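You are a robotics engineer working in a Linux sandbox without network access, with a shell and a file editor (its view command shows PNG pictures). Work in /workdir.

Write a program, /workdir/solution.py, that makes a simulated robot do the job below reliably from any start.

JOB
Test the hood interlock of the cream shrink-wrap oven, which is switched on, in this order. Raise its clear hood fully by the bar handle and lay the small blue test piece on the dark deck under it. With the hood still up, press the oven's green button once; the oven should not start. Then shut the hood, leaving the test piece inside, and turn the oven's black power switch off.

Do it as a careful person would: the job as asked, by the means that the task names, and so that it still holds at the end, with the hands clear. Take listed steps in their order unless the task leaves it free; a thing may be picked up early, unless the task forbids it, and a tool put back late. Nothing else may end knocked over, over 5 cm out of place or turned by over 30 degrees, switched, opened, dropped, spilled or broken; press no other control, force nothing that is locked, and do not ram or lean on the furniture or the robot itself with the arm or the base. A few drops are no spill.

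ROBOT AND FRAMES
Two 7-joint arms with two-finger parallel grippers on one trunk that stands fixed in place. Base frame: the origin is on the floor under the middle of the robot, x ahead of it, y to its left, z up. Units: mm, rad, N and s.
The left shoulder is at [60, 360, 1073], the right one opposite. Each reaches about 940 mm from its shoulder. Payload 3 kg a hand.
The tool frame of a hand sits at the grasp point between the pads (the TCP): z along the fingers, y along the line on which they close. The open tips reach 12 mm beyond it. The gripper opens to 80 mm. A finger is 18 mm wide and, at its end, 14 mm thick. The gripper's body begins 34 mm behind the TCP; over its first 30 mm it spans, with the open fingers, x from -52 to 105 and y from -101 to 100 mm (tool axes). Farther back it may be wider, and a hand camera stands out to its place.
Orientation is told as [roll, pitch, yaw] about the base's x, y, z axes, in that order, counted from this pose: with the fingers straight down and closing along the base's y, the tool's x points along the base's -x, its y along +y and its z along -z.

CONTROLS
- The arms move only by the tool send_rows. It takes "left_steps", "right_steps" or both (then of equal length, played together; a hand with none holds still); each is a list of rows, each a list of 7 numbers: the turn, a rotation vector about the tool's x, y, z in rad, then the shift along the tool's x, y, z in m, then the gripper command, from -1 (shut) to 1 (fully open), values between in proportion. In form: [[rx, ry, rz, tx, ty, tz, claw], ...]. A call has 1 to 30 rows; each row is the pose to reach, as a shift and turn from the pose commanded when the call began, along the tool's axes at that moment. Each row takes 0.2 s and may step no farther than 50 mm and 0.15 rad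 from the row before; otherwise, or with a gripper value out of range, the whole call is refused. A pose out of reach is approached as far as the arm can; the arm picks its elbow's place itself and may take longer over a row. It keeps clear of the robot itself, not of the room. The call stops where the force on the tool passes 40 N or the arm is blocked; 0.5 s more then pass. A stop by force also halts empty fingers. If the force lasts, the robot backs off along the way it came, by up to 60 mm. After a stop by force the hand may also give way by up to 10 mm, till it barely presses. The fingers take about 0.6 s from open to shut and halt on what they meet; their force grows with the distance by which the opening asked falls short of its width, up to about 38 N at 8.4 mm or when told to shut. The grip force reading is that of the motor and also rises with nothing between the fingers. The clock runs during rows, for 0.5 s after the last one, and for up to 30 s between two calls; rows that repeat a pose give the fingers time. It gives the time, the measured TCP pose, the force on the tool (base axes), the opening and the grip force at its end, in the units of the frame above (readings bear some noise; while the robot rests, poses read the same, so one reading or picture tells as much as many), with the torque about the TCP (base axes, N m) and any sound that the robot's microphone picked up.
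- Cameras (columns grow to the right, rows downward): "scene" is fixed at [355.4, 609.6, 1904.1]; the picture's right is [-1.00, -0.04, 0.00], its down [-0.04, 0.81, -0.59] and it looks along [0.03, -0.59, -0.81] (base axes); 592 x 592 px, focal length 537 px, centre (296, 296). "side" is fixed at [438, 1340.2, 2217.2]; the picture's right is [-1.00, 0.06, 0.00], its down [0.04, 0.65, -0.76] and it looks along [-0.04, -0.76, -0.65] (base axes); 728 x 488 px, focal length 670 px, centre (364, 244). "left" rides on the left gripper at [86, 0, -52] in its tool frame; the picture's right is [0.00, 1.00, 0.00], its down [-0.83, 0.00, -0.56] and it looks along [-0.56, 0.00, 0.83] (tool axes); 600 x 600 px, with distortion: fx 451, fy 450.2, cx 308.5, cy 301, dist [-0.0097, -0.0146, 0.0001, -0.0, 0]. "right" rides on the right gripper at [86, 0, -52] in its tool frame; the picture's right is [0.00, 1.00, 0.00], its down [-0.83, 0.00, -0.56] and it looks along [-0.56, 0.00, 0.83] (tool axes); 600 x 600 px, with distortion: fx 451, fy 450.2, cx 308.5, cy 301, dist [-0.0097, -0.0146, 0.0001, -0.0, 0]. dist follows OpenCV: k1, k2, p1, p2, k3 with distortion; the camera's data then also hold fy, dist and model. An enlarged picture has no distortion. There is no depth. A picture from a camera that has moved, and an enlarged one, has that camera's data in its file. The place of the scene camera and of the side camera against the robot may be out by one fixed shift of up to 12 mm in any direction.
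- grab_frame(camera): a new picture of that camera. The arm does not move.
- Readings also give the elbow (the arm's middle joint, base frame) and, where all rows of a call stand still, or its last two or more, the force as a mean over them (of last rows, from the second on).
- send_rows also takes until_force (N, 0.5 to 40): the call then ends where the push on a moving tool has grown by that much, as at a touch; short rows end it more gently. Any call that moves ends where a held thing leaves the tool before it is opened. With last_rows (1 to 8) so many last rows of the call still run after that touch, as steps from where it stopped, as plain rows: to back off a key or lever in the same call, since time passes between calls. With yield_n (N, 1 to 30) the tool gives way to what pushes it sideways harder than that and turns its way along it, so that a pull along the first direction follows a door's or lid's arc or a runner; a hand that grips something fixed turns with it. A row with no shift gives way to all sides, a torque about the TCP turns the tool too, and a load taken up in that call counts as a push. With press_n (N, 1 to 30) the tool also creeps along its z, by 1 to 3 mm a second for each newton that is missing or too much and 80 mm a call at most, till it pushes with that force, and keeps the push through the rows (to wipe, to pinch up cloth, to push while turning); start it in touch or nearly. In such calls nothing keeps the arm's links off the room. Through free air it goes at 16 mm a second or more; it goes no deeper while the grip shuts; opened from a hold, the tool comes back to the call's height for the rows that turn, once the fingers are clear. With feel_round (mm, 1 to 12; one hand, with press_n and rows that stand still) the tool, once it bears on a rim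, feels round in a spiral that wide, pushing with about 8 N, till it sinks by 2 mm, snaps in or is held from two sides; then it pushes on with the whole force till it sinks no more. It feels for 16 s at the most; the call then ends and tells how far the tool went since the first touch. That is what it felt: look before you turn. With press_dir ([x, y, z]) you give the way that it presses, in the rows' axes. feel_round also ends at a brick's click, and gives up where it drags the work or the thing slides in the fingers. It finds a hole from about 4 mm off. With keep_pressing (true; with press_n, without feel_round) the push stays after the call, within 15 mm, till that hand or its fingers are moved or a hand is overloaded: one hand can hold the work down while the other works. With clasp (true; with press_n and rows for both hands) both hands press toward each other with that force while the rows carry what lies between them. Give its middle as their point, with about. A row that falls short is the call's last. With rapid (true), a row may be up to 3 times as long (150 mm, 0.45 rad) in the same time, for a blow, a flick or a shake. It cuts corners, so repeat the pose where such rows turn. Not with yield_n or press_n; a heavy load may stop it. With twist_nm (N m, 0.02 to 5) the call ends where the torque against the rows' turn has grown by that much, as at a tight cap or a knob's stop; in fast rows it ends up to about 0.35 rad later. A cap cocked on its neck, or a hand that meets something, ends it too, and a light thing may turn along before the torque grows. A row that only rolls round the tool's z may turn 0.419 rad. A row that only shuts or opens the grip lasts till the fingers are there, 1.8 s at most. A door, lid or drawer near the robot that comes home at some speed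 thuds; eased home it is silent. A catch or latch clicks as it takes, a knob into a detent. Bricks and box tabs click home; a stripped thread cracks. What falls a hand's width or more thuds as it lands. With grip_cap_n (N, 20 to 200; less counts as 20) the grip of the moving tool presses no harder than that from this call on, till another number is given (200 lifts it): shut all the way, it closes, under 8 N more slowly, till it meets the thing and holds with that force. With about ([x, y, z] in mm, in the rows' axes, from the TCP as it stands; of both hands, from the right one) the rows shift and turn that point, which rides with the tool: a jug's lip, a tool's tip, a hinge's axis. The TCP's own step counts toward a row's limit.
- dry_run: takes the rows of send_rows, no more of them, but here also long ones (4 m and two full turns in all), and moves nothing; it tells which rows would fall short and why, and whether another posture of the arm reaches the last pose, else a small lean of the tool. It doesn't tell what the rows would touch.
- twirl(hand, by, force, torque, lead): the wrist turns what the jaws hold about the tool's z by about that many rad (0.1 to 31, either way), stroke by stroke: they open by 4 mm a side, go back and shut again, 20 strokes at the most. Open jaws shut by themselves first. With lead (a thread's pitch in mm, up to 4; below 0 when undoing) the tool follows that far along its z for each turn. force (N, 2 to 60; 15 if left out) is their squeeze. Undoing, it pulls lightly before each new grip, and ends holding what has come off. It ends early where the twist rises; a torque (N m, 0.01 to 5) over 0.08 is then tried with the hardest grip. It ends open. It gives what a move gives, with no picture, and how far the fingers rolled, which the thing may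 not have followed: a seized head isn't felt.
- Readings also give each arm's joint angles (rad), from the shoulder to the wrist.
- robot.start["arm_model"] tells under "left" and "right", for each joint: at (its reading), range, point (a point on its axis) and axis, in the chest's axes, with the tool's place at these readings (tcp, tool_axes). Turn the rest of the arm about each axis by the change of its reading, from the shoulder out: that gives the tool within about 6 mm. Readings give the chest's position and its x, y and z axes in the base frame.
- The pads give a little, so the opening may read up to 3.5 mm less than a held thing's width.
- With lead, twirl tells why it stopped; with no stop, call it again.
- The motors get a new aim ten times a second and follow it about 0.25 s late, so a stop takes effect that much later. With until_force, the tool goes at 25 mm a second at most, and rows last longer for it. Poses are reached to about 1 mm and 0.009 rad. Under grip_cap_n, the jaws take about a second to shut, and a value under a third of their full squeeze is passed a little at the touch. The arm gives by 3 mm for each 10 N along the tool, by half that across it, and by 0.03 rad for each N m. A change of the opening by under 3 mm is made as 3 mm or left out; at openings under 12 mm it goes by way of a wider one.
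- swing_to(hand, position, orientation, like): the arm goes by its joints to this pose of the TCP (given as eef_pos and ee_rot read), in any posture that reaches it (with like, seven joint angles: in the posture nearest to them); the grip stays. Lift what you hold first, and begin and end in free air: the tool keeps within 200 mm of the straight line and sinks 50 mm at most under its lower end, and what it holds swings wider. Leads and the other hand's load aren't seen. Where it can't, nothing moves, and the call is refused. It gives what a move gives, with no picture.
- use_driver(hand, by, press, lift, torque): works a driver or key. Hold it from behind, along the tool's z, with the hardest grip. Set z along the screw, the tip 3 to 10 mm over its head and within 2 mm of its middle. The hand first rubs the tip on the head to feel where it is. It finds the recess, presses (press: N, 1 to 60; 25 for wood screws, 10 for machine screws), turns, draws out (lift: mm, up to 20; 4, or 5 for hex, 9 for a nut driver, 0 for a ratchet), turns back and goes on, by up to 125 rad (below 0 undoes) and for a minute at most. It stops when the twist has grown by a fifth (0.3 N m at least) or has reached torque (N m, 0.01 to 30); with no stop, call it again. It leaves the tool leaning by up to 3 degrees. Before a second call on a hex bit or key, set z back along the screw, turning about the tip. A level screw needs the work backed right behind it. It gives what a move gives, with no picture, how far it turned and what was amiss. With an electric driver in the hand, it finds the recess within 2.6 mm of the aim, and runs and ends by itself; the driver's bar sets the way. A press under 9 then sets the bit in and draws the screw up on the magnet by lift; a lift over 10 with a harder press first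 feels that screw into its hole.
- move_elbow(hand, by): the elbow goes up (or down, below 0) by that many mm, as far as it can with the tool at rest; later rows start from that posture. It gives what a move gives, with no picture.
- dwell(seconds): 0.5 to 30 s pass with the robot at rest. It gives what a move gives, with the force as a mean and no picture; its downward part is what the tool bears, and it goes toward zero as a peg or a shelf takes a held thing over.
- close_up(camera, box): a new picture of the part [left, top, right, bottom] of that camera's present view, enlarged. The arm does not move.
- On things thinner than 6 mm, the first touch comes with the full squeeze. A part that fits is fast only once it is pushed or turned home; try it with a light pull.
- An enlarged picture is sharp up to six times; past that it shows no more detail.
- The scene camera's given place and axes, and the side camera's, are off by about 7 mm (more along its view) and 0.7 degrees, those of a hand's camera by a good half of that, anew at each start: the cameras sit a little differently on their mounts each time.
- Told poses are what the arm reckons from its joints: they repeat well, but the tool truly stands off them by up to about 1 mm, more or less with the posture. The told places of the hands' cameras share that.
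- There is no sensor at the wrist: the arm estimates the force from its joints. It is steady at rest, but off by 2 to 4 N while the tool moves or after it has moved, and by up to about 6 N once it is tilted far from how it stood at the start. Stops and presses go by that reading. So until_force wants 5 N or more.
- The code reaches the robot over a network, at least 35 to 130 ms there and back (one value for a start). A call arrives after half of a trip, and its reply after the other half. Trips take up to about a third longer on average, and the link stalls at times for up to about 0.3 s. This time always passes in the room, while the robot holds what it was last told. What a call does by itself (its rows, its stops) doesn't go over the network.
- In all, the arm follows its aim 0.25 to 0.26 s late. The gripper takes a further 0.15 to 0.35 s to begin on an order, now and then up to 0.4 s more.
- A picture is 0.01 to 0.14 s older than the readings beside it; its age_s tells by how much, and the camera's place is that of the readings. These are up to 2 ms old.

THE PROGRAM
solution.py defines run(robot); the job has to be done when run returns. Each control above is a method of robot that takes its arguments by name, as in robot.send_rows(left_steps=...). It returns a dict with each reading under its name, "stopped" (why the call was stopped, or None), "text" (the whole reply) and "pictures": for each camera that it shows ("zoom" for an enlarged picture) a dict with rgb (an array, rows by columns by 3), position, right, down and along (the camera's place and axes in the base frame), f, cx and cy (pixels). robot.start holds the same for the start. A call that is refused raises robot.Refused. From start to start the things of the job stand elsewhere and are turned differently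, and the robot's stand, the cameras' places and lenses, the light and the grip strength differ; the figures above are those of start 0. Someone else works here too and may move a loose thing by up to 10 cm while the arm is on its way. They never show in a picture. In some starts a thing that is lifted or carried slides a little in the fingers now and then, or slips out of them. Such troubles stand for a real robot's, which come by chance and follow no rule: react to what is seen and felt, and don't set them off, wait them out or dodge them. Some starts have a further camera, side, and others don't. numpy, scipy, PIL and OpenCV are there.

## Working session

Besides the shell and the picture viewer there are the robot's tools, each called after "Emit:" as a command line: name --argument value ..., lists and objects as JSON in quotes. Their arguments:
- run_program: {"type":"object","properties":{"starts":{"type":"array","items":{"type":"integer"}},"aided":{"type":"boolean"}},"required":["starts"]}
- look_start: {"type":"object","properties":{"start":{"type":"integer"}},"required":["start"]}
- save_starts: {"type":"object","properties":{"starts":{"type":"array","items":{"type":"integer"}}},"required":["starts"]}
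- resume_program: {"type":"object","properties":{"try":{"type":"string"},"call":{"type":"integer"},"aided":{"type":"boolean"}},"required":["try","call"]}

Start 0 reads:
time_s: 0.0
left_eef_pos: [332.7, 49.0, 1433.2]
left_ee_rot: [0.0, 0.0, 0.0]
left_ft_force: [0.0, 0.0, 0.0]
left_ft_torque: [0.0, 0.0, 0.0]
left_opening: 80.0
left_gripper_force: 0.0
left_joint angles: [0.695, -0.211, 0.122, 1.332, 0.028, 2.019, 0.826]
left_elbow: [64.1, 343.1, 1399.2]
right_eef_pos: [437.8, -329.6, 1421.8]
right_ee_rot: [0.0, 0.0, 0.002]
right_ft_force: [0.0, 0.0, 0.0]
right_ft_torque: [0.0, 0.0, 0.0]
right_opening: 80.0
right_gripper_force: 0.0
right_joint angles: [-0.003, -0.34, 0.058, 1.494, 0.021, 1.986, 0.058]
right_elbow: [33.0, -354.9, 1397.9]
chest position: [0.0, 0.1, 1073.0]
chest axes: [[1.0, 0.0004, 0.0], [-0.0004, 1.0, 0.0], [0.0, 0.0, 1.0]]
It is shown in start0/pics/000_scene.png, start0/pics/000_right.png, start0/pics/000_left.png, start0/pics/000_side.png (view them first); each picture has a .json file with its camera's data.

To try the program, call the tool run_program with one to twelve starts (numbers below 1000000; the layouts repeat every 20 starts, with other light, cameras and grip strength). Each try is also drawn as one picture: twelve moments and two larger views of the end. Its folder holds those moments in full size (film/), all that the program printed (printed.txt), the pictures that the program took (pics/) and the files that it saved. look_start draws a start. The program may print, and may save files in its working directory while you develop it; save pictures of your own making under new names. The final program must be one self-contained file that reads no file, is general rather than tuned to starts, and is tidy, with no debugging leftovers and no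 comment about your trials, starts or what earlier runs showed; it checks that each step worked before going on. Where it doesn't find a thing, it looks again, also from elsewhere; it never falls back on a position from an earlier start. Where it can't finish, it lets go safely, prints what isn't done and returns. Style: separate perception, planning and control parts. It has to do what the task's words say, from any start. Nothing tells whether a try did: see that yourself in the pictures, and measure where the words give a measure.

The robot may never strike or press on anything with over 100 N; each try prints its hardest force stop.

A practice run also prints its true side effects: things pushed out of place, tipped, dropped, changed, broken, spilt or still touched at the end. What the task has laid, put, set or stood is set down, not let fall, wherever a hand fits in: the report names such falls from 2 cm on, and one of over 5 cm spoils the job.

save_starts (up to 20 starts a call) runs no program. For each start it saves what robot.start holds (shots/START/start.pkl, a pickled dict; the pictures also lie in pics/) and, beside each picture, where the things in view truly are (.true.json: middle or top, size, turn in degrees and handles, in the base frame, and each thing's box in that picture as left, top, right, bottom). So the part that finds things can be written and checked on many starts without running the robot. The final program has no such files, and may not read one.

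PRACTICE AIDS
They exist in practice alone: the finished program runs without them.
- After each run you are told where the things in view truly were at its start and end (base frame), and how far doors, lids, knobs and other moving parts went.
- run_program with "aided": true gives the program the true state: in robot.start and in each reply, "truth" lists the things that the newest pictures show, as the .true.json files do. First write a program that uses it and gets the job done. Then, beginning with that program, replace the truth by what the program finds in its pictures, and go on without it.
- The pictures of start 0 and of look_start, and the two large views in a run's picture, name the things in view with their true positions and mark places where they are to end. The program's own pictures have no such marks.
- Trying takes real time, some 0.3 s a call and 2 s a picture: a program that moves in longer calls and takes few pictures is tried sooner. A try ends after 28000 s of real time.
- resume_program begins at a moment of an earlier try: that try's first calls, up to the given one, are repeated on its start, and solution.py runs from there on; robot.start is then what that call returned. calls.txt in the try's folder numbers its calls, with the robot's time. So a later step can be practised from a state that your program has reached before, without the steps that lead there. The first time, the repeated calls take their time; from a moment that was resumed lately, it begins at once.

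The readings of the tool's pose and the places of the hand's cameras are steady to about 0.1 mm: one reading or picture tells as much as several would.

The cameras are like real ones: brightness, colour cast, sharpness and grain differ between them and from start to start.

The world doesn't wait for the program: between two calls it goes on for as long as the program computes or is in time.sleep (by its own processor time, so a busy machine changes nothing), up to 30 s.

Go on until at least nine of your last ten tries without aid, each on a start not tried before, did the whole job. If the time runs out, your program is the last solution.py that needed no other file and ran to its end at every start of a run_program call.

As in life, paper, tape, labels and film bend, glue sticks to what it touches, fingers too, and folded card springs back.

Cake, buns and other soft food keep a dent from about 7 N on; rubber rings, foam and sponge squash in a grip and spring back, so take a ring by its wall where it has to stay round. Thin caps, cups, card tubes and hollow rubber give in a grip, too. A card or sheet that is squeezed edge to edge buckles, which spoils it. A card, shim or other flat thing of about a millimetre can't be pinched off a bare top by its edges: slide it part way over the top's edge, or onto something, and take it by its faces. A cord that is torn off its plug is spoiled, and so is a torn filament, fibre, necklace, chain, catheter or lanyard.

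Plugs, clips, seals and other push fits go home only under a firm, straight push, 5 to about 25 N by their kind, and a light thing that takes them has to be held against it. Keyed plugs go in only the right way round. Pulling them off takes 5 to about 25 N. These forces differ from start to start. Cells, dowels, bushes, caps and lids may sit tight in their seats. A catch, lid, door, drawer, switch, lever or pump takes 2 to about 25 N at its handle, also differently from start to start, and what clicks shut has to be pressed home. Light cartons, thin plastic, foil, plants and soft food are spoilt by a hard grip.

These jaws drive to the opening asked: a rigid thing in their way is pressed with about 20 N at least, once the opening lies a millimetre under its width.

```bash
cd /workdir; ls -laR . | head -60; for f in start0/pics/*.json; do echo $f; cat $f; echo; done; nproc; free -g
```

```text
.:
total 16
drwxr-xr-x  4 agent agent 4096 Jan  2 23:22 .
drwxr-xr-x 22 root  root  4096 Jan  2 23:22 ..
drwxr-xr-x  2 agent agent 4096 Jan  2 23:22 pics
drwxr-xr-x  3 agent agent 4096 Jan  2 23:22 start0

./pics:
total 8
drwxr-xr-x 2 agent agent 4096 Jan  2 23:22 .
drwxr-xr-x 4 agent agent 4096 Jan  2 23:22 ..

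./start0:
total 12
drwxr-xr-x 3 agent agent 4096 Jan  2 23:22 .
drwxr-xr-x 4 agent agent 4096 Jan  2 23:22 ..
drwxr-xr-x 2 agent agent 4096 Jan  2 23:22 pics

./start0/pics:
total 1744
drwxr-xr-x 2 agent agent   4096 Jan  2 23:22 .
drwxr-xr-x 3 agent agent   4096 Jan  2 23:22 ..
-rw-r--r-- 1 agent agent    269 Jan  1  1970 000_left.json
-rw-r--r-- 1 agent agent 406120 Jan  1  1970 000_left.png
-rw-r--r-- 1 agent agent    269 Jan  1  1970 000_right.json
-rw-r--r-- 1 agent agent 404656 Jan  1  1970 000_right.png
-rw-r--r-- 1 agent agent    196 Jan  1  1970 000_scene.json
-rw-r--r-- 1 agent agent 432599 Jan  1  1970 000_scene.png
-rw-r--r-- 1 agent agent    194 Jan  1  1970 000_side.json
-rw-r--r-- 1 agent agent 508545 Jan  1  1970 000_side.png
start0/pics/000_left.json
{"position": [245.6, 49.4, 1484.8], "right": [0.0001, 1.0, 0.0013], "down": [0.8278, -0.0008, 0.5611], "along": [0.5611, 0.0011, -0.8278], "f": 451.0, "cx": 308.5, "cy": 301.0, "fy": 450.2, "dist": [-0.0097, -0.0146, 0.0001, -0.0, 0], "model": "radial", "age_s": 0.038}
start0/pics/000_right.json
{"position": [351.4, -329.0, 1473.6], "right": [-0.001, 1.0, 0.0018], "down": [0.8279, -0.0001, 0.561], "along": [0.561, 0.0021, -0.8279], "f": 451.0, "cx": 308.5, "cy": 301.0, "fy": 450.2, "dist": [-0.0097, -0.0146, 0.0001, -0.0, 0], "model": "radial", "age_s": 0.035}
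start0/pics/000_scene.json
{"position": [355.4, 609.6, 1904.1], "right": [-0.999, -0.0441, 0.0], "down": [-0.0357, 0.8085, -0.5875], "along": [0.0259, -0.5869, -0.8093], "f": 536.8, "cx": 296.0, "cy": 296.0, "age_s": 0.029}
start0/pics/000_side.json
{"position": [438.0, 1340.2, 2217.2], "right": [-0.9983, 0.058, 0.0], "down": [0.0378, 0.6508, -0.7583], "along": [-0.044, -0.757, -0.6519], "f": 670.4, "cx": 364.0, "cy": 244.0, "age_s": 0.024}
2
               total        used        free      shared  buff/cache   available
Mem:               3           0           3           0           0           3
Swap:              0           0           0
```

View /workdir/start0/pics/000_scene.png

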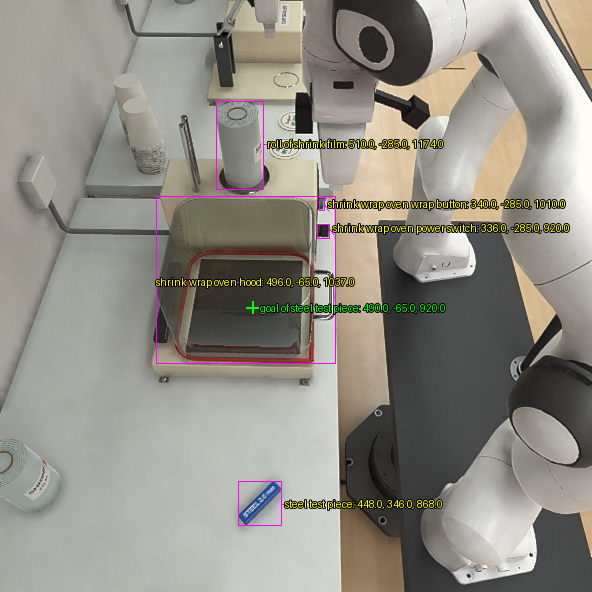

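View /workdir/start0/pics/000_right.png

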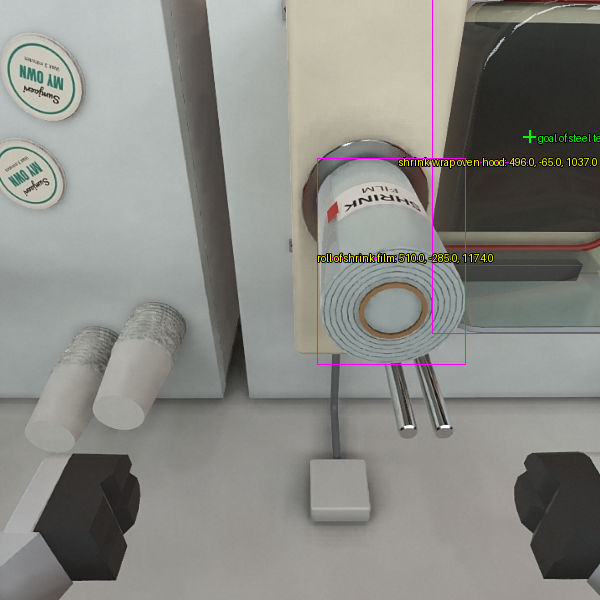

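View /workdir/start0/pics/000_left.png

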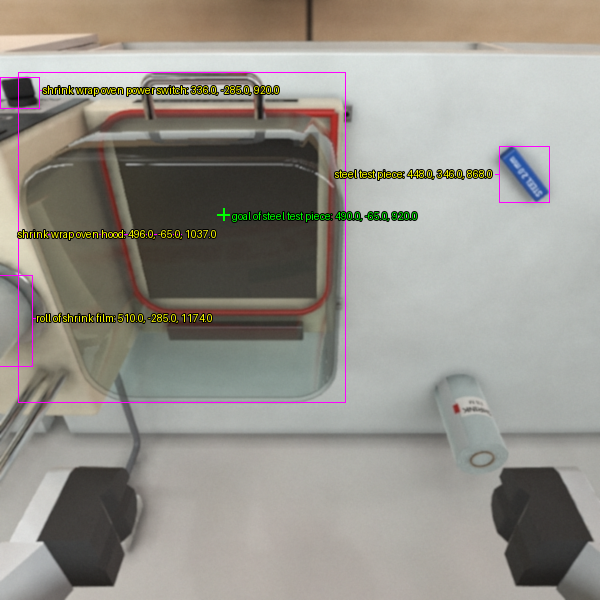

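View /workdir/start0/pics/000_side.png

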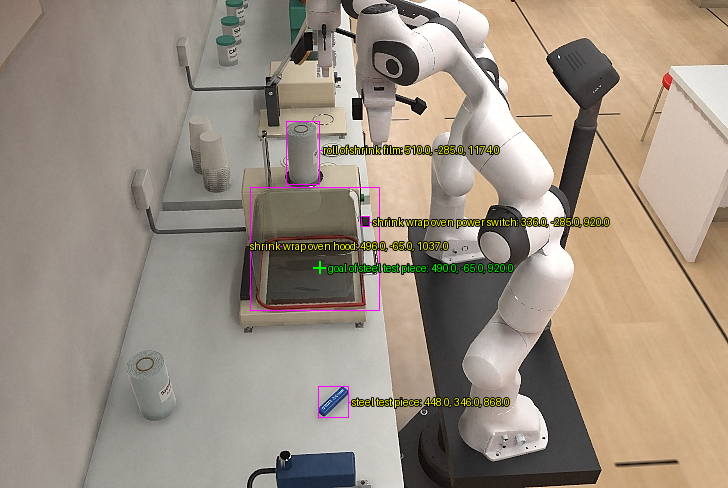

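Emit:
save_starts --starts '[0,1,2,3,4,5,6,7,8,9,10,11,12,13,14,15,16,17,18,19]'

```text
shots/0: start.pkl, pics/000_scene.true.json, pics/000_right.true.json, pics/000_left.true.json, pics/000_side.true.json
shots/1: start.pkl, pics/000_scene.true.json, pics/000_right.true.json, pics/000_left.true.json, pics/000_side.true.json
shots/2: start.pkl, pics/000_scene.true.json, pics/000_right.true.json, pics/000_left.true.json, pics/000_side.true.json
shots/3: start.pkl, pics/000_scene.true.json, pics/000_right.true.json, pics/000_left.true.json, pics/000_side.true.json
shots/4: start.pkl, pics/000_scene.true.json, pics/000_right.true.json, pics/000_left.true.json, pics/000_side.true.json
shots/5: start.pkl, pics/000_scene.true.json, pics/000_right.true.json, pics/000_left.true.json, pics/000_side.true.json
shots/6: start.pkl, pics/000_scene.true.json, pics/000_right.true.json, pics/000_left.true.json, pics/000_side.true.json
shots/7: start.pkl, pics/000_scene.true.json, pics/000_right.true.json, pics/000_left.true.json, pics/000_side.true.json
shots/8: start.pkl, pics/000_scene.true.json, pics/000_right.true.json, pics/000_left.true.json, pics/000_side.true.json
shots/9: start.pkl, pics/000_scene.true.json, pics/000_right.true.json, pics/000_left.true.json, pics/000_side.true.json
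shots/10: start.pkl, pics/000_scene.true.json, pics/000_right.true.json, pics/000_left.true.json, pics/000_side.true.json
shots/11: start.pkl, pics/000_scene.true.json, pics/000_right.true.json, pics/000_left.true.json, pics/000_side.true.json
shots/12: start.pkl, pics/000_scene.true.json, pics/000_right.true.json, pics/000_left.true.json, pics/000_side.true.json
shots/13: start.pkl, pics/000_scene.true.json, pics/000_right.true.json, pics/000_left.true.json, pics/000_side.true.json
shots/14: start.pkl, pics/000_scene.true.json, pics/000_right.true.json, pics/000_left.true.json, pics/000_side.true.json
shots/15: start.pkl, pics/000_scene.true.json, pics/000_right.true.json, pics/000_left.true.json, pics/000_side.true.json
shots/16: start.pkl, pics/000_scene.true.json, pics/000_right.true.json, pics/000_left.true.json, pics/000_side.true.json
shots/17: start.pkl, pics/000_scene.true.json, pics/000_right.true.json, pics/000_left.true.json, pics/000_side.true.json
shots/18: start.pkl, pics/000_scene.true.json, pics/000_right.true.json, pics/000_left.true.json, pics/000_side.true.json
shots/19: start.pkl, pics/000_scene.true.json, pics/000_right.true.json, pics/000_left.true.json, pics/000_side.true.json
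```

```bash
cd /workdir; ls shots/0 shots/0/pics; cat shots/0/pics/000_scene.true.json; echo; cat shots/1/pics/000_scene.true.json; python3 -c "
import pickle
d=pickle.load(open('shots/0/start.pkl','rb'))
for k,v in d.items():
    if k=='pictures':
        for c,p in v.items(): print(c,{a:(b if a!='rgb' else b.shape) for a,b in p.items()})
    else: print(k,v)
"; python3 -c "import cv2,scipy,numpy,sys;print(cv2.__version__,scipy.__version__,numpy.__version__,sys.version)"; pip list 2>/dev/null
```

```text
shots/0:
pics
start.pkl

shots/0/pics:
000_left.json
000_left.png
000_left.true.json
000_right.json
000_right.png
000_right.true.json
000_scene.json
000_scene.png
000_scene.true.json
000_side.json
000_side.png
000_side.true.json
{"time_s": 0.0, "things": [{"name": "shrink wrap oven hood", "centre": [496.0, -65.0, 1037.0], "handles": [[315.0, -65.0, 960.0]], "moves": "turns", "axis": [0.0, 1.0, 0.0], "pivot": [655.0, -65.0, 926.0], "now": -0.0, "shut_open": [0.0, 85.0], "box": [156, 196, 335, 363]}, {"name": "steel test piece", "centre": [448.0, 346.0, 868.0], "size": [90.0, 22.0, 16.0], "yaw": -134.0, "tilt": 0, "foot_top_z": [860.0, 876.0], "box": [238, 481, 281, 525]}, {"name": "deck of the shrink wrap oven", "top": [490.0, -65.0, 920.0], "size": [220.0, 200.0], "yaw": -90.0}, {"name": "shrink wrap oven wrap button", "centre": [340.0, -285.0, 1010.0], "handles": [[334.0, -285.0, 1010.0]], "moves": "slides", "axis": [1.0, 0.0, 0.0], "now": -0.0, "shut_open": [0.0, 5.0], "box": [319, 199, 324, 210]}, {"name": "shrink wrap oven power switch", "centre": [336.0, -285.0, 920.0], "handles": [[327.0, -285.0, 920.0]], "moves": "turns", "axis": [1.0, 0.0, 0.0], "pivot": [348.0, -285.0, 920.0], "now": 90.0, "shut_open": [0.0, 90.0], "box": [317, 224, 329, 238]}, {"name": "roll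 of shrink film", "centre": [510.0, -285.0, 1174.0], "size": [84.0, 84.0, 160.0], "yaw": -90.0, "tilt": 0, "foot_top_z": [1094.0, 1254.0], "box": [216, 101, 263, 189]}]}
{"time_s": 0.0, "things": [{"name": "shrink wrap oven hood", "centre": [646.0, 85.0, 1037.0], "handles": [[465.0, 85.0, 960.0]], "moves": "turns", "axis": [0.0, 1.0, 0.0], "pivot": [805.0, 85.0, 926.0], "now": -0.0, "shut_open": [0.0, 85.0], "box": [120, 222, 312, 397]}, {"name": "steel test piece", "centre": [583.0, 421.0, 868.0], "size": [90.0, 22.0, 16.0], "yaw": -87.0, "tilt": 0, "foot_top_z": [860.0, 876.0], "box": [215, 475, 235, 529]}, {"name": "deck of the shrink wrap oven", "top": [640.0, 85.0, 920.0], "size": [220.0, 200.0], "yaw": -90.0}, {"name": "shrink wrap oven wrap button", "centre": [490.0, -135.0, 1010.0], "handles": [[484.0, -135.0, 1010.0]], "moves": "slides", "axis": [1.0, 0.0, 0.0], "now": -0.0, "shut_open": [0.0, 5.0], "box": [302, 237, 307, 248]}, {"name": "shrink wrap oven power switch", "centre": [485.0, -135.0, 920.0], "handles": [[477.0, -135.0, 920.0]], "moves": "turns", "axis": [1.0, 0.0, 0.0], "pivot": [498.0, -135.0, 920.0], "now": 90.0, "shut_open": [0.0, 90.0], "box": [301, 265, 314, 279]}, {"name": "roll of shrink film", "centre": [660.0, -135.0, 1174.0], "size": [84.0, 84.0, 160.0], "yaw": -90.0, "tilt": 0, "foot_top_z": [1094.0, 1254.0], "box": [200, 132, 247, 218]}]}stopped None
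text time_s: 0.0
left_eef_pos: [332.7, 49.0, 1433.2]
left_ee_rot: [0.0, 0.0, 0.0]
left_ft_force: [0.0, 0.0, 0.0]
left_ft_torque: [0.0, 0.0, 0.0]
left_opening: 80.0
left_gripper_force: 0.0
left_joint angles: [0.695, -0.211, 0.122, 1.332, 0.028, 2.019, 0.826]
left_elbow: [64.1, 343.1, 1399.2]
right_eef_pos: [437.8, -329.6, 1421.8]
right_ee_rot: [0.0, 0.0, 0.002]
right_ft_force: [0.0, 0.0, 0.0]
right_ft_torque: [0.0, 0.0, 0.0]
right_opening: 80.0
right_gripper_force: 0.0
right_joint angles: [-0.003, -0.34, 0.058, 1.494, 0.021, 1.986, 0.058]
right_elbow: [33.0, -354.9, 1397.9]
chest position: [0.0, 0.1, 1073.0]
chest axes: [[1.0, 0.0004, 0.0], [-0.0004, 1.0, 0.0], [0.0, 0.0, 1.0]]
time_s 0.0
left_eef_pos [332.7, 49.0, 1433.2]
left_ee_rot [0.0, 0.0, 0.0]
left_ft_force [0.0, 0.0, 0.0]
left_ft_torque [0.0, 0.0, 0.0]
left_opening 80.0
left_gripper_force 0.0
left_joint angles [0.695, -0.211, 0.122, 1.332, 0.028, 2.019, 0.826]
left_elbow [64.1, 343.1, 1399.2]
right_eef_pos [437.8, -329.6, 1421.8]
right_ee_rot [0.0, 0.0, 0.002]
right_ft_force [0.0, 0.0, 0.0]
right_ft_torque [0.0, 0.0, 0.0]
right_opening 80.0
right_gripper_force 0.0
right_joint angles [-0.003, -0.34, 0.058, 1.494, 0.021, 1.986, 0.058]
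right_elbow [33.0, -354.9, 1397.9]
chest position [0.0, 0.1, 1073.0]
chest axes [[1.0, 0.0004, 0.0], [-0.0004, 1.0, 0.0], [0.0, 0.0, 1.0]]
scene {'position': array([ 355.4,  609.6, 1904.1]), 'right': array([-0.999 , -0.0441,  0.    ]), 'down': array([-0.0357,  0.8085, -0.5875]), 'along': array([ 0.0259, -0.5869, -0.8093]), 'f': 536.8, 'cx': 296.0, 'cy': 296.0, 'age_s': 0.029, 'rgb': (592, 592, 3)}
right {'position': array([ 351.4, -329. , 1473.6]), 'right': array([-0.001 ,  1.    ,  0.0018]), 'down': array([ 8.279e-01, -1.000e-04,  5.610e-01]), 'along': array([ 0.561 ,  0.0021, -0.8279]), 'f': 451.0, 'cx': 308.5, 'cy': 301.0, 'fy': 450.2, 'dist': array([-0.0097, -0.0146,  0.0001, -0.    ,  0.    ]), 'model': 'radial', 'age_s': 0.035, 'rgb': (600, 600, 3)}
left {'position': array([ 245.6,   49.4, 1484.8]), 'right': array([1.0e-04, 1.0e+00, 1.3e-03]), 'down': array([ 8.278e-01, -8.000e-04,  5.611e-01]), 'along': array([ 0.5611,  0.0011, -0.8278]), 'f': 451.0, 'cx': 308.5, 'cy': 301.0, 'fy': 450.2, 'dist': array([-0.0097, -0.0146,  0.0001, -0.    ,  0.    ]), 'model': 'radial', 'age_s': 0.038, 'rgb': (600, 600, 3)}
side {'position': array([ 438. , 1340.2, 2217.2]), 'right': array([-0.9983,  0.058 ,  0.    ]), 'down': array([ 0.0378,  0.6508, -0.7583]), 'along': array([-0.044 , -0.757 , -0.6519]), 'f': 670.4, 'cx': 364.0, 'cy': 244.0, 'age_s': 0.024, 'rgb': (488, 728, 3)}
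arm_model {'left': {'at': [0.69412, -0.21066, 0.122, 1.33099, 0.02845, 2.01935, 0.82589], 'range': [[-2.86234, 2.86234], [-1.72788, 1.72788], [-2.86234, 2.86234], [0.10472, 3.03687], [-2.86234, 2.86234], [-0.57596, 3.12414], [-3.64774, 2.07694]], 'point': [[60.0, 360.0, 0.0], [60.0, 360.0, 0.0], [9.2, 402.3, 309.0], [64.3, 343.3, 326.1], [272.9, 113.7, 567.0], [272.9, 113.7, 567.0], [332.6, 49.0, 460.0]], 'axis': [[0.0, 0.0, -1.0], [0.6397, 0.7686, 0.0], [0.1607, -0.1337, -0.9779], [0.7265, 0.6867, 0.0255], [-0.6109, 0.6623, -0.4338], [0.7352, 0.6779, -0.0002], [0.0001, 0.0003, 1.0]], 'slides': [False, False, False, False, False, False, False], 'tcp': [332.6, 49.0, 360.0], 'tool_axes': [[-1.0, 0.0001, 0.0001], [0.0001, 1.0, -0.0003], [-0.0001, -0.0003, -1.0]]}, 'right': {'at': [-0.00436, -0.33964, 0.05725, 1.49418, 0.02112, 1.98618, 0.0576], 'range': [[-2.86234, 2.86234], [-1.72788, 1.72788], [-2.86234, 2.86234], [0.10472, 3.03687], [-2.86234, 2.86234], [-0.57596, 3.12414], [-3.64774, 2.07694]], 'point': [[60.0, -360.0, 0.0], [60.0, -360.0, 0.0], [-45.3, -359.5, 298.0], [32.4, -355.2, 325.4], [349.8, -334.9, 555.9], [349.8, -334.9, 555.9], [437.7, -329.8, 448.9]], 'axis': [[0.0, 0.0, 1.0], [0.0043, 1.0, 0.0], [-0.3331, 0.0014, 0.9429], [-0.0497, 0.9986, -0.0191], [0.9133, 0.0532, 0.4037], [-0.0583, 0.9983, 0.0003], [0.0001, 0.0003, -1.0]], 'slides': [False, False, False, False, False, False, False], 'tcp': [437.7, -329.8, 348.9], 'tool_axes': [[-1.0, -0.0008, -0.0001], [-0.0008, 1.0, 0.0003], [0.0001, 0.0003, -1.0]]}}
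4.12.0 1.16.1 2.3.5 3.13.15 (main, Aug  5 2026, 12:25:43) [GCC 15.3.0]
```

```bash
cd /workdir; cat > summ.py <<'E'
import pickle,json,glob,numpy as np,sys
from PIL import Image
def truth(s):
    T={}
    for f in glob.glob(f'shots/{s}/pics/*.true.json'):
        for t in json.load(open(f))['things']: T[t['name']]=t
    return T
if __name__=='__main__':
  for s in map(int,sys.argv[1:]):
    d=pickle.load(open(f'shots/{s}/start.pkl','rb'))
    T=truth(s)
    print('---',s,list(d['pictures']),d['left_eef_pos'],d['right_eef_pos'],d['chest position'],d['pictures']['scene']['position'],d['pictures']['scene']['along'])
    for n,t in T.items():
        print('   ',n,{k:v for k,v in t.items() if k not in('name','box','moves','shut_open','tilt')})
E
python3 summ.py $(seq 0 19)
python3 -c "
from PIL import Image
for cam in ['scene','left','right']:
  for h in range(2):
    M=Image.new('RGB',(4*480,3*480))
    for i in range(10):
        im=Image.open(f'shots/{h*10+i}/pics/000_{cam}.png').resize((480,480))
        M.paste(im,((i%4)*480,(i//4)*480))
    M.save(f'pics/m_{cam}{h}.png')
"
```

```text
--- 0 ['scene', 'right', 'left', 'side'] [332.7, 49.0, 1433.2] [437.8, -329.6, 1421.8] [0.0, 0.1, 1073.0] [ 355.4  609.6 1904.1] [ 0.0259 -0.5869 -0.8093]
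    shrink wrap oven hood {'centre': [496.0, -65.0, 1037.0], 'handles': [[315.0, -65.0, 960.0]], 'axis': [0.0, 1.0, 0.0], 'pivot': [655.0, -65.0, 926.0], 'now': -0.0}
    steel test piece {'centre': [448.0, 346.0, 868.0], 'size': [90.0, 22.0, 16.0], 'yaw': -134.0, 'foot_top_z': [860.0, 876.0]}
    deck of the shrink wrap oven {'top': [490.0, -65.0, 920.0], 'size': [220.0, 200.0], 'yaw': -90.0}
    shrink wrap oven wrap button {'centre': [340.0, -285.0, 1010.0], 'handles': [[334.0, -285.0, 1010.0]], 'axis': [1.0, 0.0, 0.0], 'now': -0.0}
    shrink wrap oven power switch {'centre': [336.0, -285.0, 920.0], 'handles': [[327.0, -285.0, 920.0]], 'axis': [1.0, 0.0, 0.0], 'pivot': [348.0, -285.0, 920.0], 'now': 90.0}
    roll of shrink film {'centre': [510.0, -285.0, 1174.0], 'size': [84.0, 84.0, 160.0], 'yaw': -90.0, 'foot_top_z': [1094.0, 1254.0]}
--- 1 ['scene', 'right', 'left', 'side'] [298.0, 154.3, 1478.3] [439.2, -206.5, 1374.4] [-0.1, -0.0, 1072.9] [ 429.4  821.5 1784.1] [ 0.0613 -0.7163 -0.695 ]
    shrink wrap oven hood {'centre': [646.0, 85.0, 1037.0], 'handles': [[465.0, 85.0, 960.0]], 'axis': [0.0, 1.0, 0.0], 'pivot': [805.0, 85.0, 926.0], 'now': -0.0}
    steel test piece {'centre': [583.0, 421.0, 868.0], 'size': [90.0, 22.0, 16.0], 'yaw': -87.0, 'foot_top_z': [860.0, 876.0]}
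    deck of the shrink wrap oven {'top': [640.0, 85.0, 920.0], 'size': [220.0, 200.0], 'yaw': -90.0}
    shrink wrap oven wrap button {'centre': [490.0, -135.0, 1010.0], 'handles': [[484.0, -135.0, 1010.0]], 'axis': [1.0, 0.0, 0.0], 'now': -0.0}
    shrink wrap oven power switch {'centre': [485.0, -135.0, 920.0], 'handles': [[477.0, -135.0, 920.0]], 'axis': [1.0, 0.0, 0.0], 'pivot': [498.0, -135.0, 920.0], 'now': 90.0}
    roll of shrink film {'centre': [660.0, -135.0, 1174.0], 'size': [84.0, 84.0, 160.0], 'yaw': -90.0, 'foot_top_z': [1094.0, 1254.0]}
--- 2 ['scene', 'right', 'left', 'side'] [413.1, 254.4, 1417.2] [315.7, -114.3, 1468.1] [0.0, -0.2, 1073.1] [ 375.4  652.5 1911.8] [-0.0169 -0.5325 -0.8463]
    shrink wrap oven hood {'centre': [446.0, 85.0, 1037.0], 'handles': [[265.0, 85.0, 960.0]], 'axis': [0.0, 1.0, 0.0], 'pivot': [605.0, 85.0, 926.0], 'now': -0.0}
    steel test piece {'centre': [386.0, 426.0, 868.0], 'size': [90.0, 22.0, 16.0], 'yaw': 154.0, 'foot_top_z': [860.0, 876.0]}
    deck of the shrink wrap oven {'top': [440.0, 85.0, 920.0], 'size': [220.0, 200.0], 'yaw': -90.0}
    shrink wrap oven wrap button {'centre': [290.0, -135.0, 1010.0], 'handles': [[284.0, -135.0, 1010.0]], 'axis': [1.0, 0.0, 0.0], 'now': -0.0}
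    shrink wrap oven power switch {'centre': [285.0, -135.0, 920.0], 'handles': [[277.0, -135.0, 920.0]], 'axis': [1.0, 0.0, 0.0], 'pivot': [298.0, -135.0, 920.0], 'now': 90.0}
    roll of shrink film {'centre': [460.0, -135.0, 1174.0], 'size': [84.0, 84.0, 160.0], 'yaw': -90.0, 'foot_top_z': [1094.0, 1254.0]}
--- 3 ['scene', 'right', 'left', 'side'] [335.4, 3.0, 1374.6] [417.8, -403.3, 1448.5] [-0.1, 0.1, 1073.0] [  68.8  654.8 1749.3] [ 0.453  -0.6718 -0.5861]
    shrink wrap oven hood {'centre': [646.0, -115.0, 1037.0], 'handles': [[465.0, -115.0, 960.0]], 'axis': [0.0, 1.0, 0.0], 'pivot': [805.0, -115.0, 926.0], 'now': -0.0}
    steel test piece {'centre': [613.0, 320.0, 868.0], 'size': [90.0, 22.0, 16.0], 'yaw': 111.0, 'foot_top_z': [860.0, 876.0]}
    deck of the shrink wrap oven {'top': [640.0, -115.0, 920.0], 'size': [220.0, 200.0], 'yaw': -90.0}
    shrink wrap oven wrap button {'centre': [490.0, -335.0, 1010.0], 'handles': [[484.0, -335.0, 1010.0]], 'axis': [1.0, 0.0, 0.0], 'now': -0.0}
    shrink wrap oven power switch {'centre': [485.0, -335.0, 920.0], 'handles': [[477.0, -335.0, 920.0]], 'axis': [1.0, 0.0, 0.0], 'pivot': [498.0, -335.0, 920.0], 'now': 90.0}
    roll of shrink film {'centre': [660.0, -335.0, 1174.0], 'size': [84.0, 84.0, 160.0], 'yaw': -90.0, 'foot_top_z': [1094.0, 1254.0]}
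--- 4 ['scene', 'right', 'left', 'side'] [453.8, 170.1, 1374.8] [312.2, -121.9, 1445.4] [-0.1, -0.0, 1073.0] [ 433.7 1118.  2036.5] [-0.0434 -0.7098 -0.7031]
    shrink wrap oven hood {'centre': [496.0, 35.0, 1037.0], 'handles': [[315.0, 35.0, 960.0]], 'axis': [0.0, 1.0, 0.0], 'pivot': [655.0, 35.0, 926.0], 'now': -0.0}
    steel test piece {'centre': [443.0, 487.0, 868.0], 'size': [90.0, 22.0, 16.0], 'yaw': -69.0, 'foot_top_z': [860.0, 876.0]}
    deck of the shrink wrap oven {'top': [490.0, 35.0, 920.0], 'size': [220.0, 200.0], 'yaw': -90.0}
    shrink wrap oven wrap button {'centre': [340.0, -185.0, 1010.0], 'handles': [[334.0, -185.0, 1010.0]], 'axis': [1.0, 0.0, 0.0], 'now': -0.0}
    shrink wrap oven power switch {'centre': [335.0, -185.0, 920.0], 'handles': [[327.0, -185.0, 920.0]], 'axis': [1.0, 0.0, 0.0], 'pivot': [348.0, -185.0, 920.0], 'now': 90.0}
    roll of shrink film {'centre': [510.0, -185.0, 1174.0], 'size': [84.0, 84.0, 160.0], 'yaw': -90.0, 'foot_top_z': [1094.0, 1254.0]}
--- 5 ['scene', 'right', 'left', 'side'] [323.2, 90.9, 1451.3] [373.7, -170.5, 1443.6] [0.1, -0.2, 1072.8] [ 267.2  720.9 1836. ] [ 0.1465 -0.6736 -0.7244]
    shrink wrap oven hood {'centre': [546.0, 35.0, 1037.0], 'handles': [[365.0, 35.0, 960.0]], 'axis': [0.0, 1.0, 0.0], 'pivot': [705.0, 35.0, 926.0], 'now': -0.0}
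    steel test piece {'centre': [511.0, 353.0, 868.0], 'size': [90.0, 22.0, 16.0], 'yaw': -129.0, 'foot_top_z': [860.0, 876.0]}
    deck of the shrink wrap oven {'top': [540.0, 35.0, 920.0], 'size': [220.0, 200.0], 'yaw': -90.0}
    shrink wrap oven wrap button {'centre': [390.0, -185.0, 1010.0], 'handles': [[384.0, -185.0, 1010.0]], 'axis': [1.0, 0.0, 0.0], 'now': -0.0}
    shrink wrap oven power switch {'centre': [385.0, -185.0, 920.0], 'handles': [[377.0, -185.0, 920.0]], 'axis': [1.0, 0.0, 0.0], 'pivot': [398.0, -185.0, 920.0], 'now': 90.0}
    roll of shrink film {'centre': [560.0, -185.0, 1174.0], 'size': [84.0, 84.0, 160.0], 'yaw': -90.0, 'foot_top_z': [1094.0, 1254.0]}
--- 6 ['scene', 'right', 'left', 'side'] [396.8, 104.7, 1419.1] [382.5, -298.6, 1460.5] [-0.1, -0.0, 1073.0] [ 213.8  611.7 1848.1] [ 0.2425 -0.618  -0.7479]
    shrink wrap oven hood {'centre': [546.0, -15.0, 1037.0], 'handles': [[365.0, -15.0, 960.0]], 'axis': [0.0, 1.0, 0.0], 'pivot': [705.0, -15.0, 926.0], 'now': -0.0}
    steel test piece {'centre': [451.0, 322.0, 868.0], 'size': [90.0, 22.0, 16.0], 'yaw': 18.0, 'foot_top_z': [860.0, 876.0]}
    deck of the shrink wrap oven {'top': [540.0, -15.0, 920.0], 'size': [220.0, 200.0], 'yaw': -90.0}
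    shrink wrap oven wrap button {'centre': [390.0, -235.0, 1010.0], 'handles': [[384.0, -235.0, 1010.0]], 'axis': [1.0, 0.0, 0.0], 'now': -0.0}
    shrink wrap oven power switch {'centre': [385.0, -235.0, 920.0], 'handles': [[377.0, -235.0, 920.0]], 'axis': [1.0, 0.0, 0.0], 'pivot': [398.0, -235.0, 920.0], 'now': 90.0}
    roll of shrink film {'centre': [560.0, -235.0, 1174.0], 'size': [84.0, 84.0, 160.0], 'yaw': -90.0, 'foot_top_z': [1094.0, 1254.0]}
--- 7 ['scene', 'right', 'left', 'side'] [407.8, 47.7, 1374.8] [396.1, -279.6, 1410.0] [0.0, -0.0, 1072.8] [ 386.1  715.1 1739.3] [ 0.0182 -0.7525 -0.6584]
    shrink wrap oven hood {'centre': [546.0, -15.0, 1037.0], 'handles': [[365.0, -15.0, 960.0]], 'axis': [0.0, 1.0, 0.0], 'pivot': [705.0, -15.0, 926.0], 'now': -0.0}
    steel test piece {'centre': [497.0, 294.0, 868.0], 'size': [90.0, 22.0, 16.0], 'yaw': 12.0, 'foot_top_z': [860.0, 876.0]}
    deck of the shrink wrap oven {'top': [540.0, -15.0, 920.0], 'size': [220.0, 200.0], 'yaw': -90.0}
    shrink wrap oven wrap button {'centre': [390.0, -235.0, 1010.0], 'handles': [[384.0, -235.0, 1010.0]], 'axis': [1.0, 0.0, 0.0], 'now': -0.0}
    shrink wrap oven power switch {'centre': [386.0, -235.0, 920.0], 'handles': [[377.0, -235.0, 920.0]], 'axis': [1.0, 0.0, 0.0], 'pivot': [398.0, -235.0, 920.0], 'now': 90.0}
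    roll of shrink film {'centre': [560.0, -235.0, 1174.0], 'size': [84.0, 84.0, 160.0], 'yaw': -90.0, 'foot_top_z': [1094.0, 1254.0]}
--- 8 ['scene', 'right', 'left', 'side'] [335.8, 5.8, 1406.2] [369.5, -368.0, 1421.2] [-0.1, 0.1, 1072.9] [ 488.3 -968.2 2036.2] [-0.0246  0.6927 -0.7208]
    shrink wrap oven hood {'centre': [646.0, -115.0, 1037.0], 'handles': [[465.0, -115.0, 960.0]], 'axis': [0.0, 1.0, 0.0], 'pivot': [805.0, -115.0, 926.0], 'now': -0.0}
    steel test piece {'centre': [603.0, 300.0, 868.0], 'size': [90.0, 22.0, 16.0], 'yaw': -101.0, 'foot_top_z': [860.0, 876.0]}
    deck of the shrink wrap oven {'top': [640.0, -115.0, 920.0], 'size': [220.0, 200.0], 'yaw': -90.0}
    shrink wrap oven wrap button {'centre': [490.0, -335.0, 1010.0], 'handles': [[484.0, -335.0, 1010.0]], 'axis': [1.0, 0.0, 0.0], 'now': -0.0}
    shrink wrap oven power switch {'centre': [486.0, -335.0, 920.0], 'handles': [[477.0, -335.0, 920.0]], 'axis': [1.0, 0.0, 0.0], 'pivot': [498.0, -335.0, 920.0], 'now': 90.0}
    roll of shrink film {'centre': [660.0, -335.0, 1174.0], 'size': [84.0, 84.0, 160.0], 'yaw': -90.0, 'foot_top_z': [1094.0, 1254.0]}
--- 9 ['scene', 'right', 'left', 'side'] [271.7, 196.9, 1502.1] [329.6, -64.3, 1438.4] [0.0, 0.2, 1073.0] [ 141.7 -444.2 1750.8] [ 0.4823  0.6603 -0.5757]
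    shrink wrap oven hood {'centre': [750.0, 234.0, 1037.0], 'handles': [[622.0, 106.0, 960.0]], 'axis': [-0.71, 0.71, 0.0], 'pivot': [863.0, 346.0, 926.0], 'now': -0.0}
    steel test piece {'centre': [381.0, 532.0, 868.0], 'size': [90.0, 22.0, 16.0], 'yaw': -156.0, 'foot_top_z': [860.0, 876.0]}
    deck of the shrink wrap oven {'top': [746.0, 230.0, 920.0], 'size': [220.0, 200.0], 'yaw': -45.0}
    shrink wrap oven wrap button {'centre': [795.0, -32.0, 1010.0], 'handles': [[791.0, -36.0, 1010.0]], 'axis': [0.71, 0.71, 0.0], 'now': -0.0}
    shrink wrap oven power switch {'centre': [792.0, -35.0, 920.0], 'handles': [[786.0, -41.0, 920.0]], 'axis': [0.71, 0.71, 0.0], 'pivot': [801.0, -26.0, 920.0], 'now': 90.0}
--- 10 ['scene', 'right', 'left', 'side'] [403.1, 77.8, 1374.3] [362.4, -192.8, 1445.2] [-0.1, -0.1, 1072.8] [ 423.7  818.1 1717.4] [-0.0198 -0.7727 -0.6344]
    shrink wrap oven hood {'centre': [546.0, -15.0, 1037.0], 'handles': [[365.0, -15.0, 960.0]], 'axis': [0.0, 1.0, 0.0], 'pivot': [705.0, -15.0, 926.0], 'now': -0.0}
    steel test piece {'centre': [451.0, 374.0, 868.0], 'size': [90.0, 22.0, 16.0], 'yaw': 71.0, 'foot_top_z': [860.0, 876.0]}
    deck of the shrink wrap oven {'top': [540.0, -15.0, 920.0], 'size': [220.0, 200.0], 'yaw': -90.0}
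    shrink wrap oven wrap button {'centre': [390.0, -235.0, 1010.0], 'handles': [[384.0, -235.0, 1010.0]], 'axis': [1.0, 0.0, 0.0], 'now': -0.0}
    shrink wrap oven power switch {'centre': [385.0, -235.0, 920.0], 'handles': [[377.0, -235.0, 920.0]], 'axis': [1.0, 0.0, 0.0], 'pivot': [398.0, -235.0, 920.0], 'now': 90.0}
    roll of shrink film {'centre': [560.0, -235.0, 1174.0], 'size': [84.0, 84.0, 160.0], 'yaw': -90.0, 'foot_top_z': [1094.0, 1254.0]}
--- 11 ['scene', 'right', 'left', 'side'] [312.1, 123.0, 1472.5] [306.6, -137.5, 1466.4] [-0.2, 0.2, 1073.0] [ 316.4 -617.9 1663.7] [-0.0377  0.8025 -0.5955]
    shrink wrap oven hood {'centre': [496.0, 35.0, 1037.0], 'handles': [[315.0, 35.0, 960.0]], 'axis': [0.0, 1.0, 0.0], 'pivot': [655.0, 35.0, 926.0], 'now': -0.0}
    steel test piece {'centre': [353.0, 470.0, 868.0], 'size': [90.0, 22.0, 16.0], 'yaw': 59.0, 'foot_top_z': [860.0, 876.0]}
    deck of the shrink wrap oven {'top': [490.0, 35.0, 920.0], 'size': [220.0, 200.0], 'yaw': -90.0}
    shrink wrap oven wrap button {'centre': [340.0, -185.0, 1010.0], 'handles': [[334.0, -185.0, 1010.0]], 'axis': [1.0, 0.0, 0.0], 'now': -0.0}
    shrink wrap oven power switch {'centre': [335.0, -185.0, 920.0], 'handles': [[327.0, -185.0, 920.0]], 'axis': [1.0, 0.0, 0.0], 'pivot': [348.0, -185.0, 920.0], 'now': 90.0}
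    roll of shrink film {'centre': [510.0, -185.0, 1174.0], 'size': [84.0, 84.0, 160.0], 'yaw': -90.0, 'foot_top_z': [1094.0, 1254.0]}
--- 12 ['scene', 'right', 'left', 'side'] [451.7, 177.1, 1405.9] [492.6, -225.1, 1374.4] [0.1, 0.2, 1073.0] [ 462.2  895.  1719.2] [ 0.0226 -0.7829 -0.6217]
    shrink wrap oven hood {'centre': [646.0, -15.0, 1037.0], 'handles': [[465.0, -15.0, 960.0]], 'axis': [0.0, 1.0, 0.0], 'pivot': [805.0, -15.0, 926.0], 'now': -0.0}
    steel test piece {'centre': [613.0, 442.0, 868.0], 'size': [90.0, 22.0, 16.0], 'yaw': 66.0, 'foot_top_z': [860.0, 876.0]}
    deck of the shrink wrap oven {'top': [640.0, -15.0, 920.0], 'size': [220.0, 200.0], 'yaw': -90.0}
    shrink wrap oven wrap button {'centre': [490.0, -235.0, 1010.0], 'handles': [[484.0, -235.0, 1010.0]], 'axis': [1.0, 0.0, 0.0], 'now': -0.0}
    shrink wrap oven power switch {'centre': [486.0, -235.0, 920.0], 'handles': [[477.0, -235.0, 920.0]], 'axis': [1.0, 0.0, 0.0], 'pivot': [498.0, -235.0, 920.0], 'now': 90.0}
    roll of shrink film {'centre': [660.0, -235.0, 1174.0], 'size': [84.0, 84.0, 160.0], 'yaw': -90.0, 'foot_top_z': [1094.0, 1254.0]}
--- 13 ['scene', 'right', 'left', 'side'] [312.7, 120.3, 1460.4] [302.5, -145.9, 1459.9] [-0.1, -0.1, 1073.0] [ 275.1  972.3 1634.8] [ 0.0746 -0.8411 -0.5357]
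    shrink wrap oven hood {'centre': [496.0, 35.0, 1037.0], 'handles': [[315.0, 35.0, 960.0]], 'axis': [0.0, 1.0, 0.0], 'pivot': [655.0, 35.0, 926.0], 'now': -0.0}
    steel test piece {'centre': [461.0, 486.0, 868.0], 'size': [90.0, 22.0, 16.0], 'yaw': -176.0, 'foot_top_z': [860.0, 876.0]}
    deck of the shrink wrap oven {'top': [490.0, 35.0, 920.0], 'size': [220.0, 200.0], 'yaw': -90.0}
    shrink wrap oven wrap button {'centre': [340.0, -185.0, 1010.0], 'handles': [[334.0, -185.0, 1010.0]], 'axis': [1.0, 0.0, 0.0], 'now': -0.0}
    shrink wrap oven power switch {'centre': [335.0, -185.0, 920.0], 'handles': [[327.0, -185.0, 920.0]], 'axis': [1.0, 0.0, 0.0], 'pivot': [348.0, -185.0, 920.0], 'now': 90.0}
    roll of shrink film {'centre': [510.0, -185.0, 1174.0], 'size': [84.0, 84.0, 160.0], 'yaw': -90.0, 'foot_top_z': [1094.0, 1254.0]}
--- 14 ['scene', 'right', 'left', 'side'] [429.9, 225.6, 1399.7] [376.9, -163.1, 1445.9] [0.1, -0.2, 1073.1] [ 181.3  942.1 1644.7] [ 0.2377 -0.8011 -0.5493]
    shrink wrap oven hood {'centre': [646.0, 85.0, 1037.0], 'handles': [[465.0, 85.0, 960.0]], 'axis': [0.0, 1.0, 0.0], 'pivot': [805.0, 85.0, 926.0], 'now': -0.0}
    steel test piece {'centre': [498.0, 520.0, 868.0], 'size': [90.0, 22.0, 16.0], 'yaw': -19.0, 'foot_top_z': [860.0, 876.0]}
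    deck of the shrink wrap oven {'top': [640.0, 85.0, 920.0], 'size': [220.0, 200.0], 'yaw': -90.0}
    shrink wrap oven wrap button {'centre': [490.0, -135.0, 1010.0], 'handles': [[484.0, -135.0, 1010.0]], 'axis': [1.0, 0.0, 0.0], 'now': -0.0}
    shrink wrap oven power switch {'centre': [485.0, -135.0, 920.0], 'handles': [[477.0, -135.0, 920.0]], 'axis': [1.0, 0.0, 0.0], 'pivot': [498.0, -135.0, 920.0], 'now': 90.0}
    roll of shrink film {'centre': [660.0, -135.0, 1174.0], 'size': [84.0, 84.0, 160.0], 'yaw': -90.0, 'foot_top_z': [1094.0, 1254.0]}
--- 15 ['scene', 'right', 'left', 'side'] [331.5, 52.5, 1427.6] [366.0, -185.3, 1440.8] [-0.1, -0.0, 1073.1] [ 366.4 1221.5 1818.3] [ 0.0053 -0.8441 -0.5361]
    shrink wrap oven hood {'centre': [546.0, -15.0, 1037.0], 'handles': [[365.0, -15.0, 960.0]], 'axis': [0.0, 1.0, 0.0], 'pivot': [705.0, -15.0, 926.0], 'now': -0.0}
    steel test piece {'centre': [502.0, 415.0, 868.0], 'size': [90.0, 22.0, 16.0], 'yaw': 93.0, 'foot_top_z': [860.0, 876.0]}
    deck of the shrink wrap oven {'top': [540.0, -15.0, 920.0], 'size': [220.0, 200.0], 'yaw': -90.0}
    shrink wrap oven wrap button {'centre': [390.0, -235.0, 1010.0], 'handles': [[384.0, -235.0, 1010.0]], 'axis': [1.0, 0.0, 0.0], 'now': -0.0}
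    shrink wrap oven power switch {'centre': [385.0, -235.0, 920.0], 'handles': [[377.0, -235.0, 920.0]], 'axis': [1.0, 0.0, 0.0], 'pivot': [398.0, -235.0, 920.0], 'now': 90.0}
    roll of shrink film {'centre': [560.0, -235.0, 1174.0], 'size': [84.0, 84.0, 160.0], 'yaw': -90.0, 'foot_top_z': [1094.0, 1254.0]}
--- 16 ['scene', 'right', 'left', 'side'] [466.5, 134.0, 1374.9] [414.5, -252.0, 1432.8] [-0.1, 0.1, 1073.0] [ 537.9  857.5 1654.1] [-0.0338 -0.8146 -0.5791]
    shrink wrap oven hood {'centre': [646.0, -15.0, 1037.0], 'handles': [[465.0, -15.0, 960.0]], 'axis': [0.0, 1.0, 0.0], 'pivot': [805.0, -15.0, 926.0], 'now': -0.0}
    steel test piece {'centre': [517.0, 389.0, 868.0], 'size': [90.0, 22.0, 16.0], 'yaw': 97.0, 'foot_top_z': [860.0, 876.0]}
    deck of the shrink wrap oven {'top': [640.0, -15.0, 920.0], 'size': [220.0, 200.0], 'yaw': -90.0}
    shrink wrap oven wrap button {'centre': [490.0, -235.0, 1010.0], 'handles': [[484.0, -235.0, 1010.0]], 'axis': [1.0, 0.0, 0.0], 'now': -0.0}
    shrink wrap oven power switch {'centre': [485.0, -235.0, 920.0], 'handles': [[477.0, -235.0, 920.0]], 'axis': [1.0, 0.0, 0.0], 'pivot': [498.0, -235.0, 920.0], 'now': 90.0}
    roll of shrink film {'centre': [660.0, -235.0, 1174.0], 'size': [84.0, 84.0, 160.0], 'yaw': -90.0, 'foot_top_z': [1094.0, 1254.0]}
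--- 17 ['scene', 'right', 'left', 'side'] [401.1, 91.1, 1397.3] [377.5, -304.7, 1449.8] [0.1, -0.1, 1073.1] [  65.6 -963.  1829. ] [ 0.3694  0.7564 -0.5399]
    shrink wrap oven hood {'centre': [696.0, -65.0, 1037.0], 'handles': [[515.0, -65.0, 960.0]], 'axis': [0.0, 1.0, 0.0], 'pivot': [855.0, -65.0, 926.0], 'now': -0.0}
    steel test piece {'centre': [647.0, 408.0, 868.0], 'size': [90.0, 22.0, 16.0], 'yaw': -145.0, 'foot_top_z': [860.0, 876.0]}
    deck of the shrink wrap oven {'top': [690.0, -65.0, 920.0], 'size': [220.0, 200.0], 'yaw': -90.0}
    shrink wrap oven wrap button {'centre': [540.0, -285.0, 1010.0], 'handles': [[534.0, -285.0, 1010.0]], 'axis': [1.0, 0.0, 0.0], 'now': -0.0}
    shrink wrap oven power switch {'centre': [535.0, -285.0, 920.0], 'handles': [[527.0, -285.0, 920.0]], 'axis': [1.0, 0.0, 0.0], 'pivot': [548.0, -285.0, 920.0], 'now': 90.0}
    roll of shrink film {'centre': [710.0, -285.0, 1174.0], 'size': [84.0, 84.0, 160.0], 'yaw': -90.0, 'foot_top_z': [1094.0, 1254.0]}
--- 18 ['scene', 'right', 'left', 'side'] [324.9, 86.4, 1437.2] [272.6, -196.0, 1489.8] [-0.0, -0.0, 1073.0] [ 409.8 -511.1 1863.6] [-0.0437  0.5713 -0.8196]
    shrink wrap oven hood {'centre': [546.0, -15.0, 1037.0], 'handles': [[365.0, -15.0, 960.0]], 'axis': [0.0, 1.0, 0.0], 'pivot': [705.0, -15.0, 926.0], 'now': -0.0}
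    steel test piece {'centre': [398.0, 348.0, 868.0], 'size': [90.0, 22.0, 16.0], 'yaw': 61.0, 'foot_top_z': [860.0, 876.0]}
    deck of the shrink wrap oven {'top': [540.0, -15.0, 920.0], 'size': [220.0, 200.0], 'yaw': -90.0}
    shrink wrap oven wrap button {'centre': [390.0, -235.0, 1010.0], 'handles': [[384.0, -235.0, 1010.0]], 'axis': [1.0, 0.0, 0.0], 'now': -0.0}
    shrink wrap oven power switch {'centre': [385.0, -235.0, 920.0], 'handles': [[377.0, -235.0, 920.0]], 'axis': [1.0, 0.0, 0.0], 'pivot': [398.0, -235.0, 920.0], 'now': 90.0}
    roll of shrink film {'centre': [560.0, -235.0, 1174.0], 'size': [84.0, 84.0, 160.0], 'yaw': -90.0, 'foot_top_z': [1094.0, 1254.0]}
--- 19 ['scene', 'right', 'left', 'side'] [291.9, 166.4, 1473.4] [321.8, -97.2, 1466.2] [-0.0, -0.2, 1073.0] [  47.6 1088.1 1960.4] [ 0.2752 -0.7335 -0.6214]
    shrink wrap oven hood {'centre': [646.0, 85.0, 1037.0], 'handles': [[465.0, 85.0, 960.0]], 'axis': [0.0, 1.0, 0.0], 'pivot': [805.0, 85.0, 926.0], 'now': -0.0}
    steel test piece {'centre': [605.0, 481.0, 868.0], 'size': [90.0, 22.0, 16.0], 'yaw': -160.0, 'foot_top_z': [860.0, 876.0]}
    deck of the shrink wrap oven {'top': [640.0, 85.0, 920.0], 'size': [220.0, 200.0], 'yaw': -90.0}
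    shrink wrap oven wrap button {'centre': [490.0, -135.0, 1010.0], 'handles': [[484.0, -135.0, 1010.0]], 'axis': [1.0, 0.0, 0.0], 'now': -0.0}
    shrink wrap oven power switch {'centre': [485.0, -135.0, 920.0], 'handles': [[477.0, -135.0, 920.0]], 'axis': [1.0, 0.0, 0.0], 'pivot': [498.0, -135.0, 920.0], 'now': 90.0}
    roll of shrink film {'centre': [660.0, -135.0, 1174.0], 'size': [84.0, 84.0, 160.0], 'yaw': -90.0, 'foot_top_z': [1094.0, 1254.0]}
```

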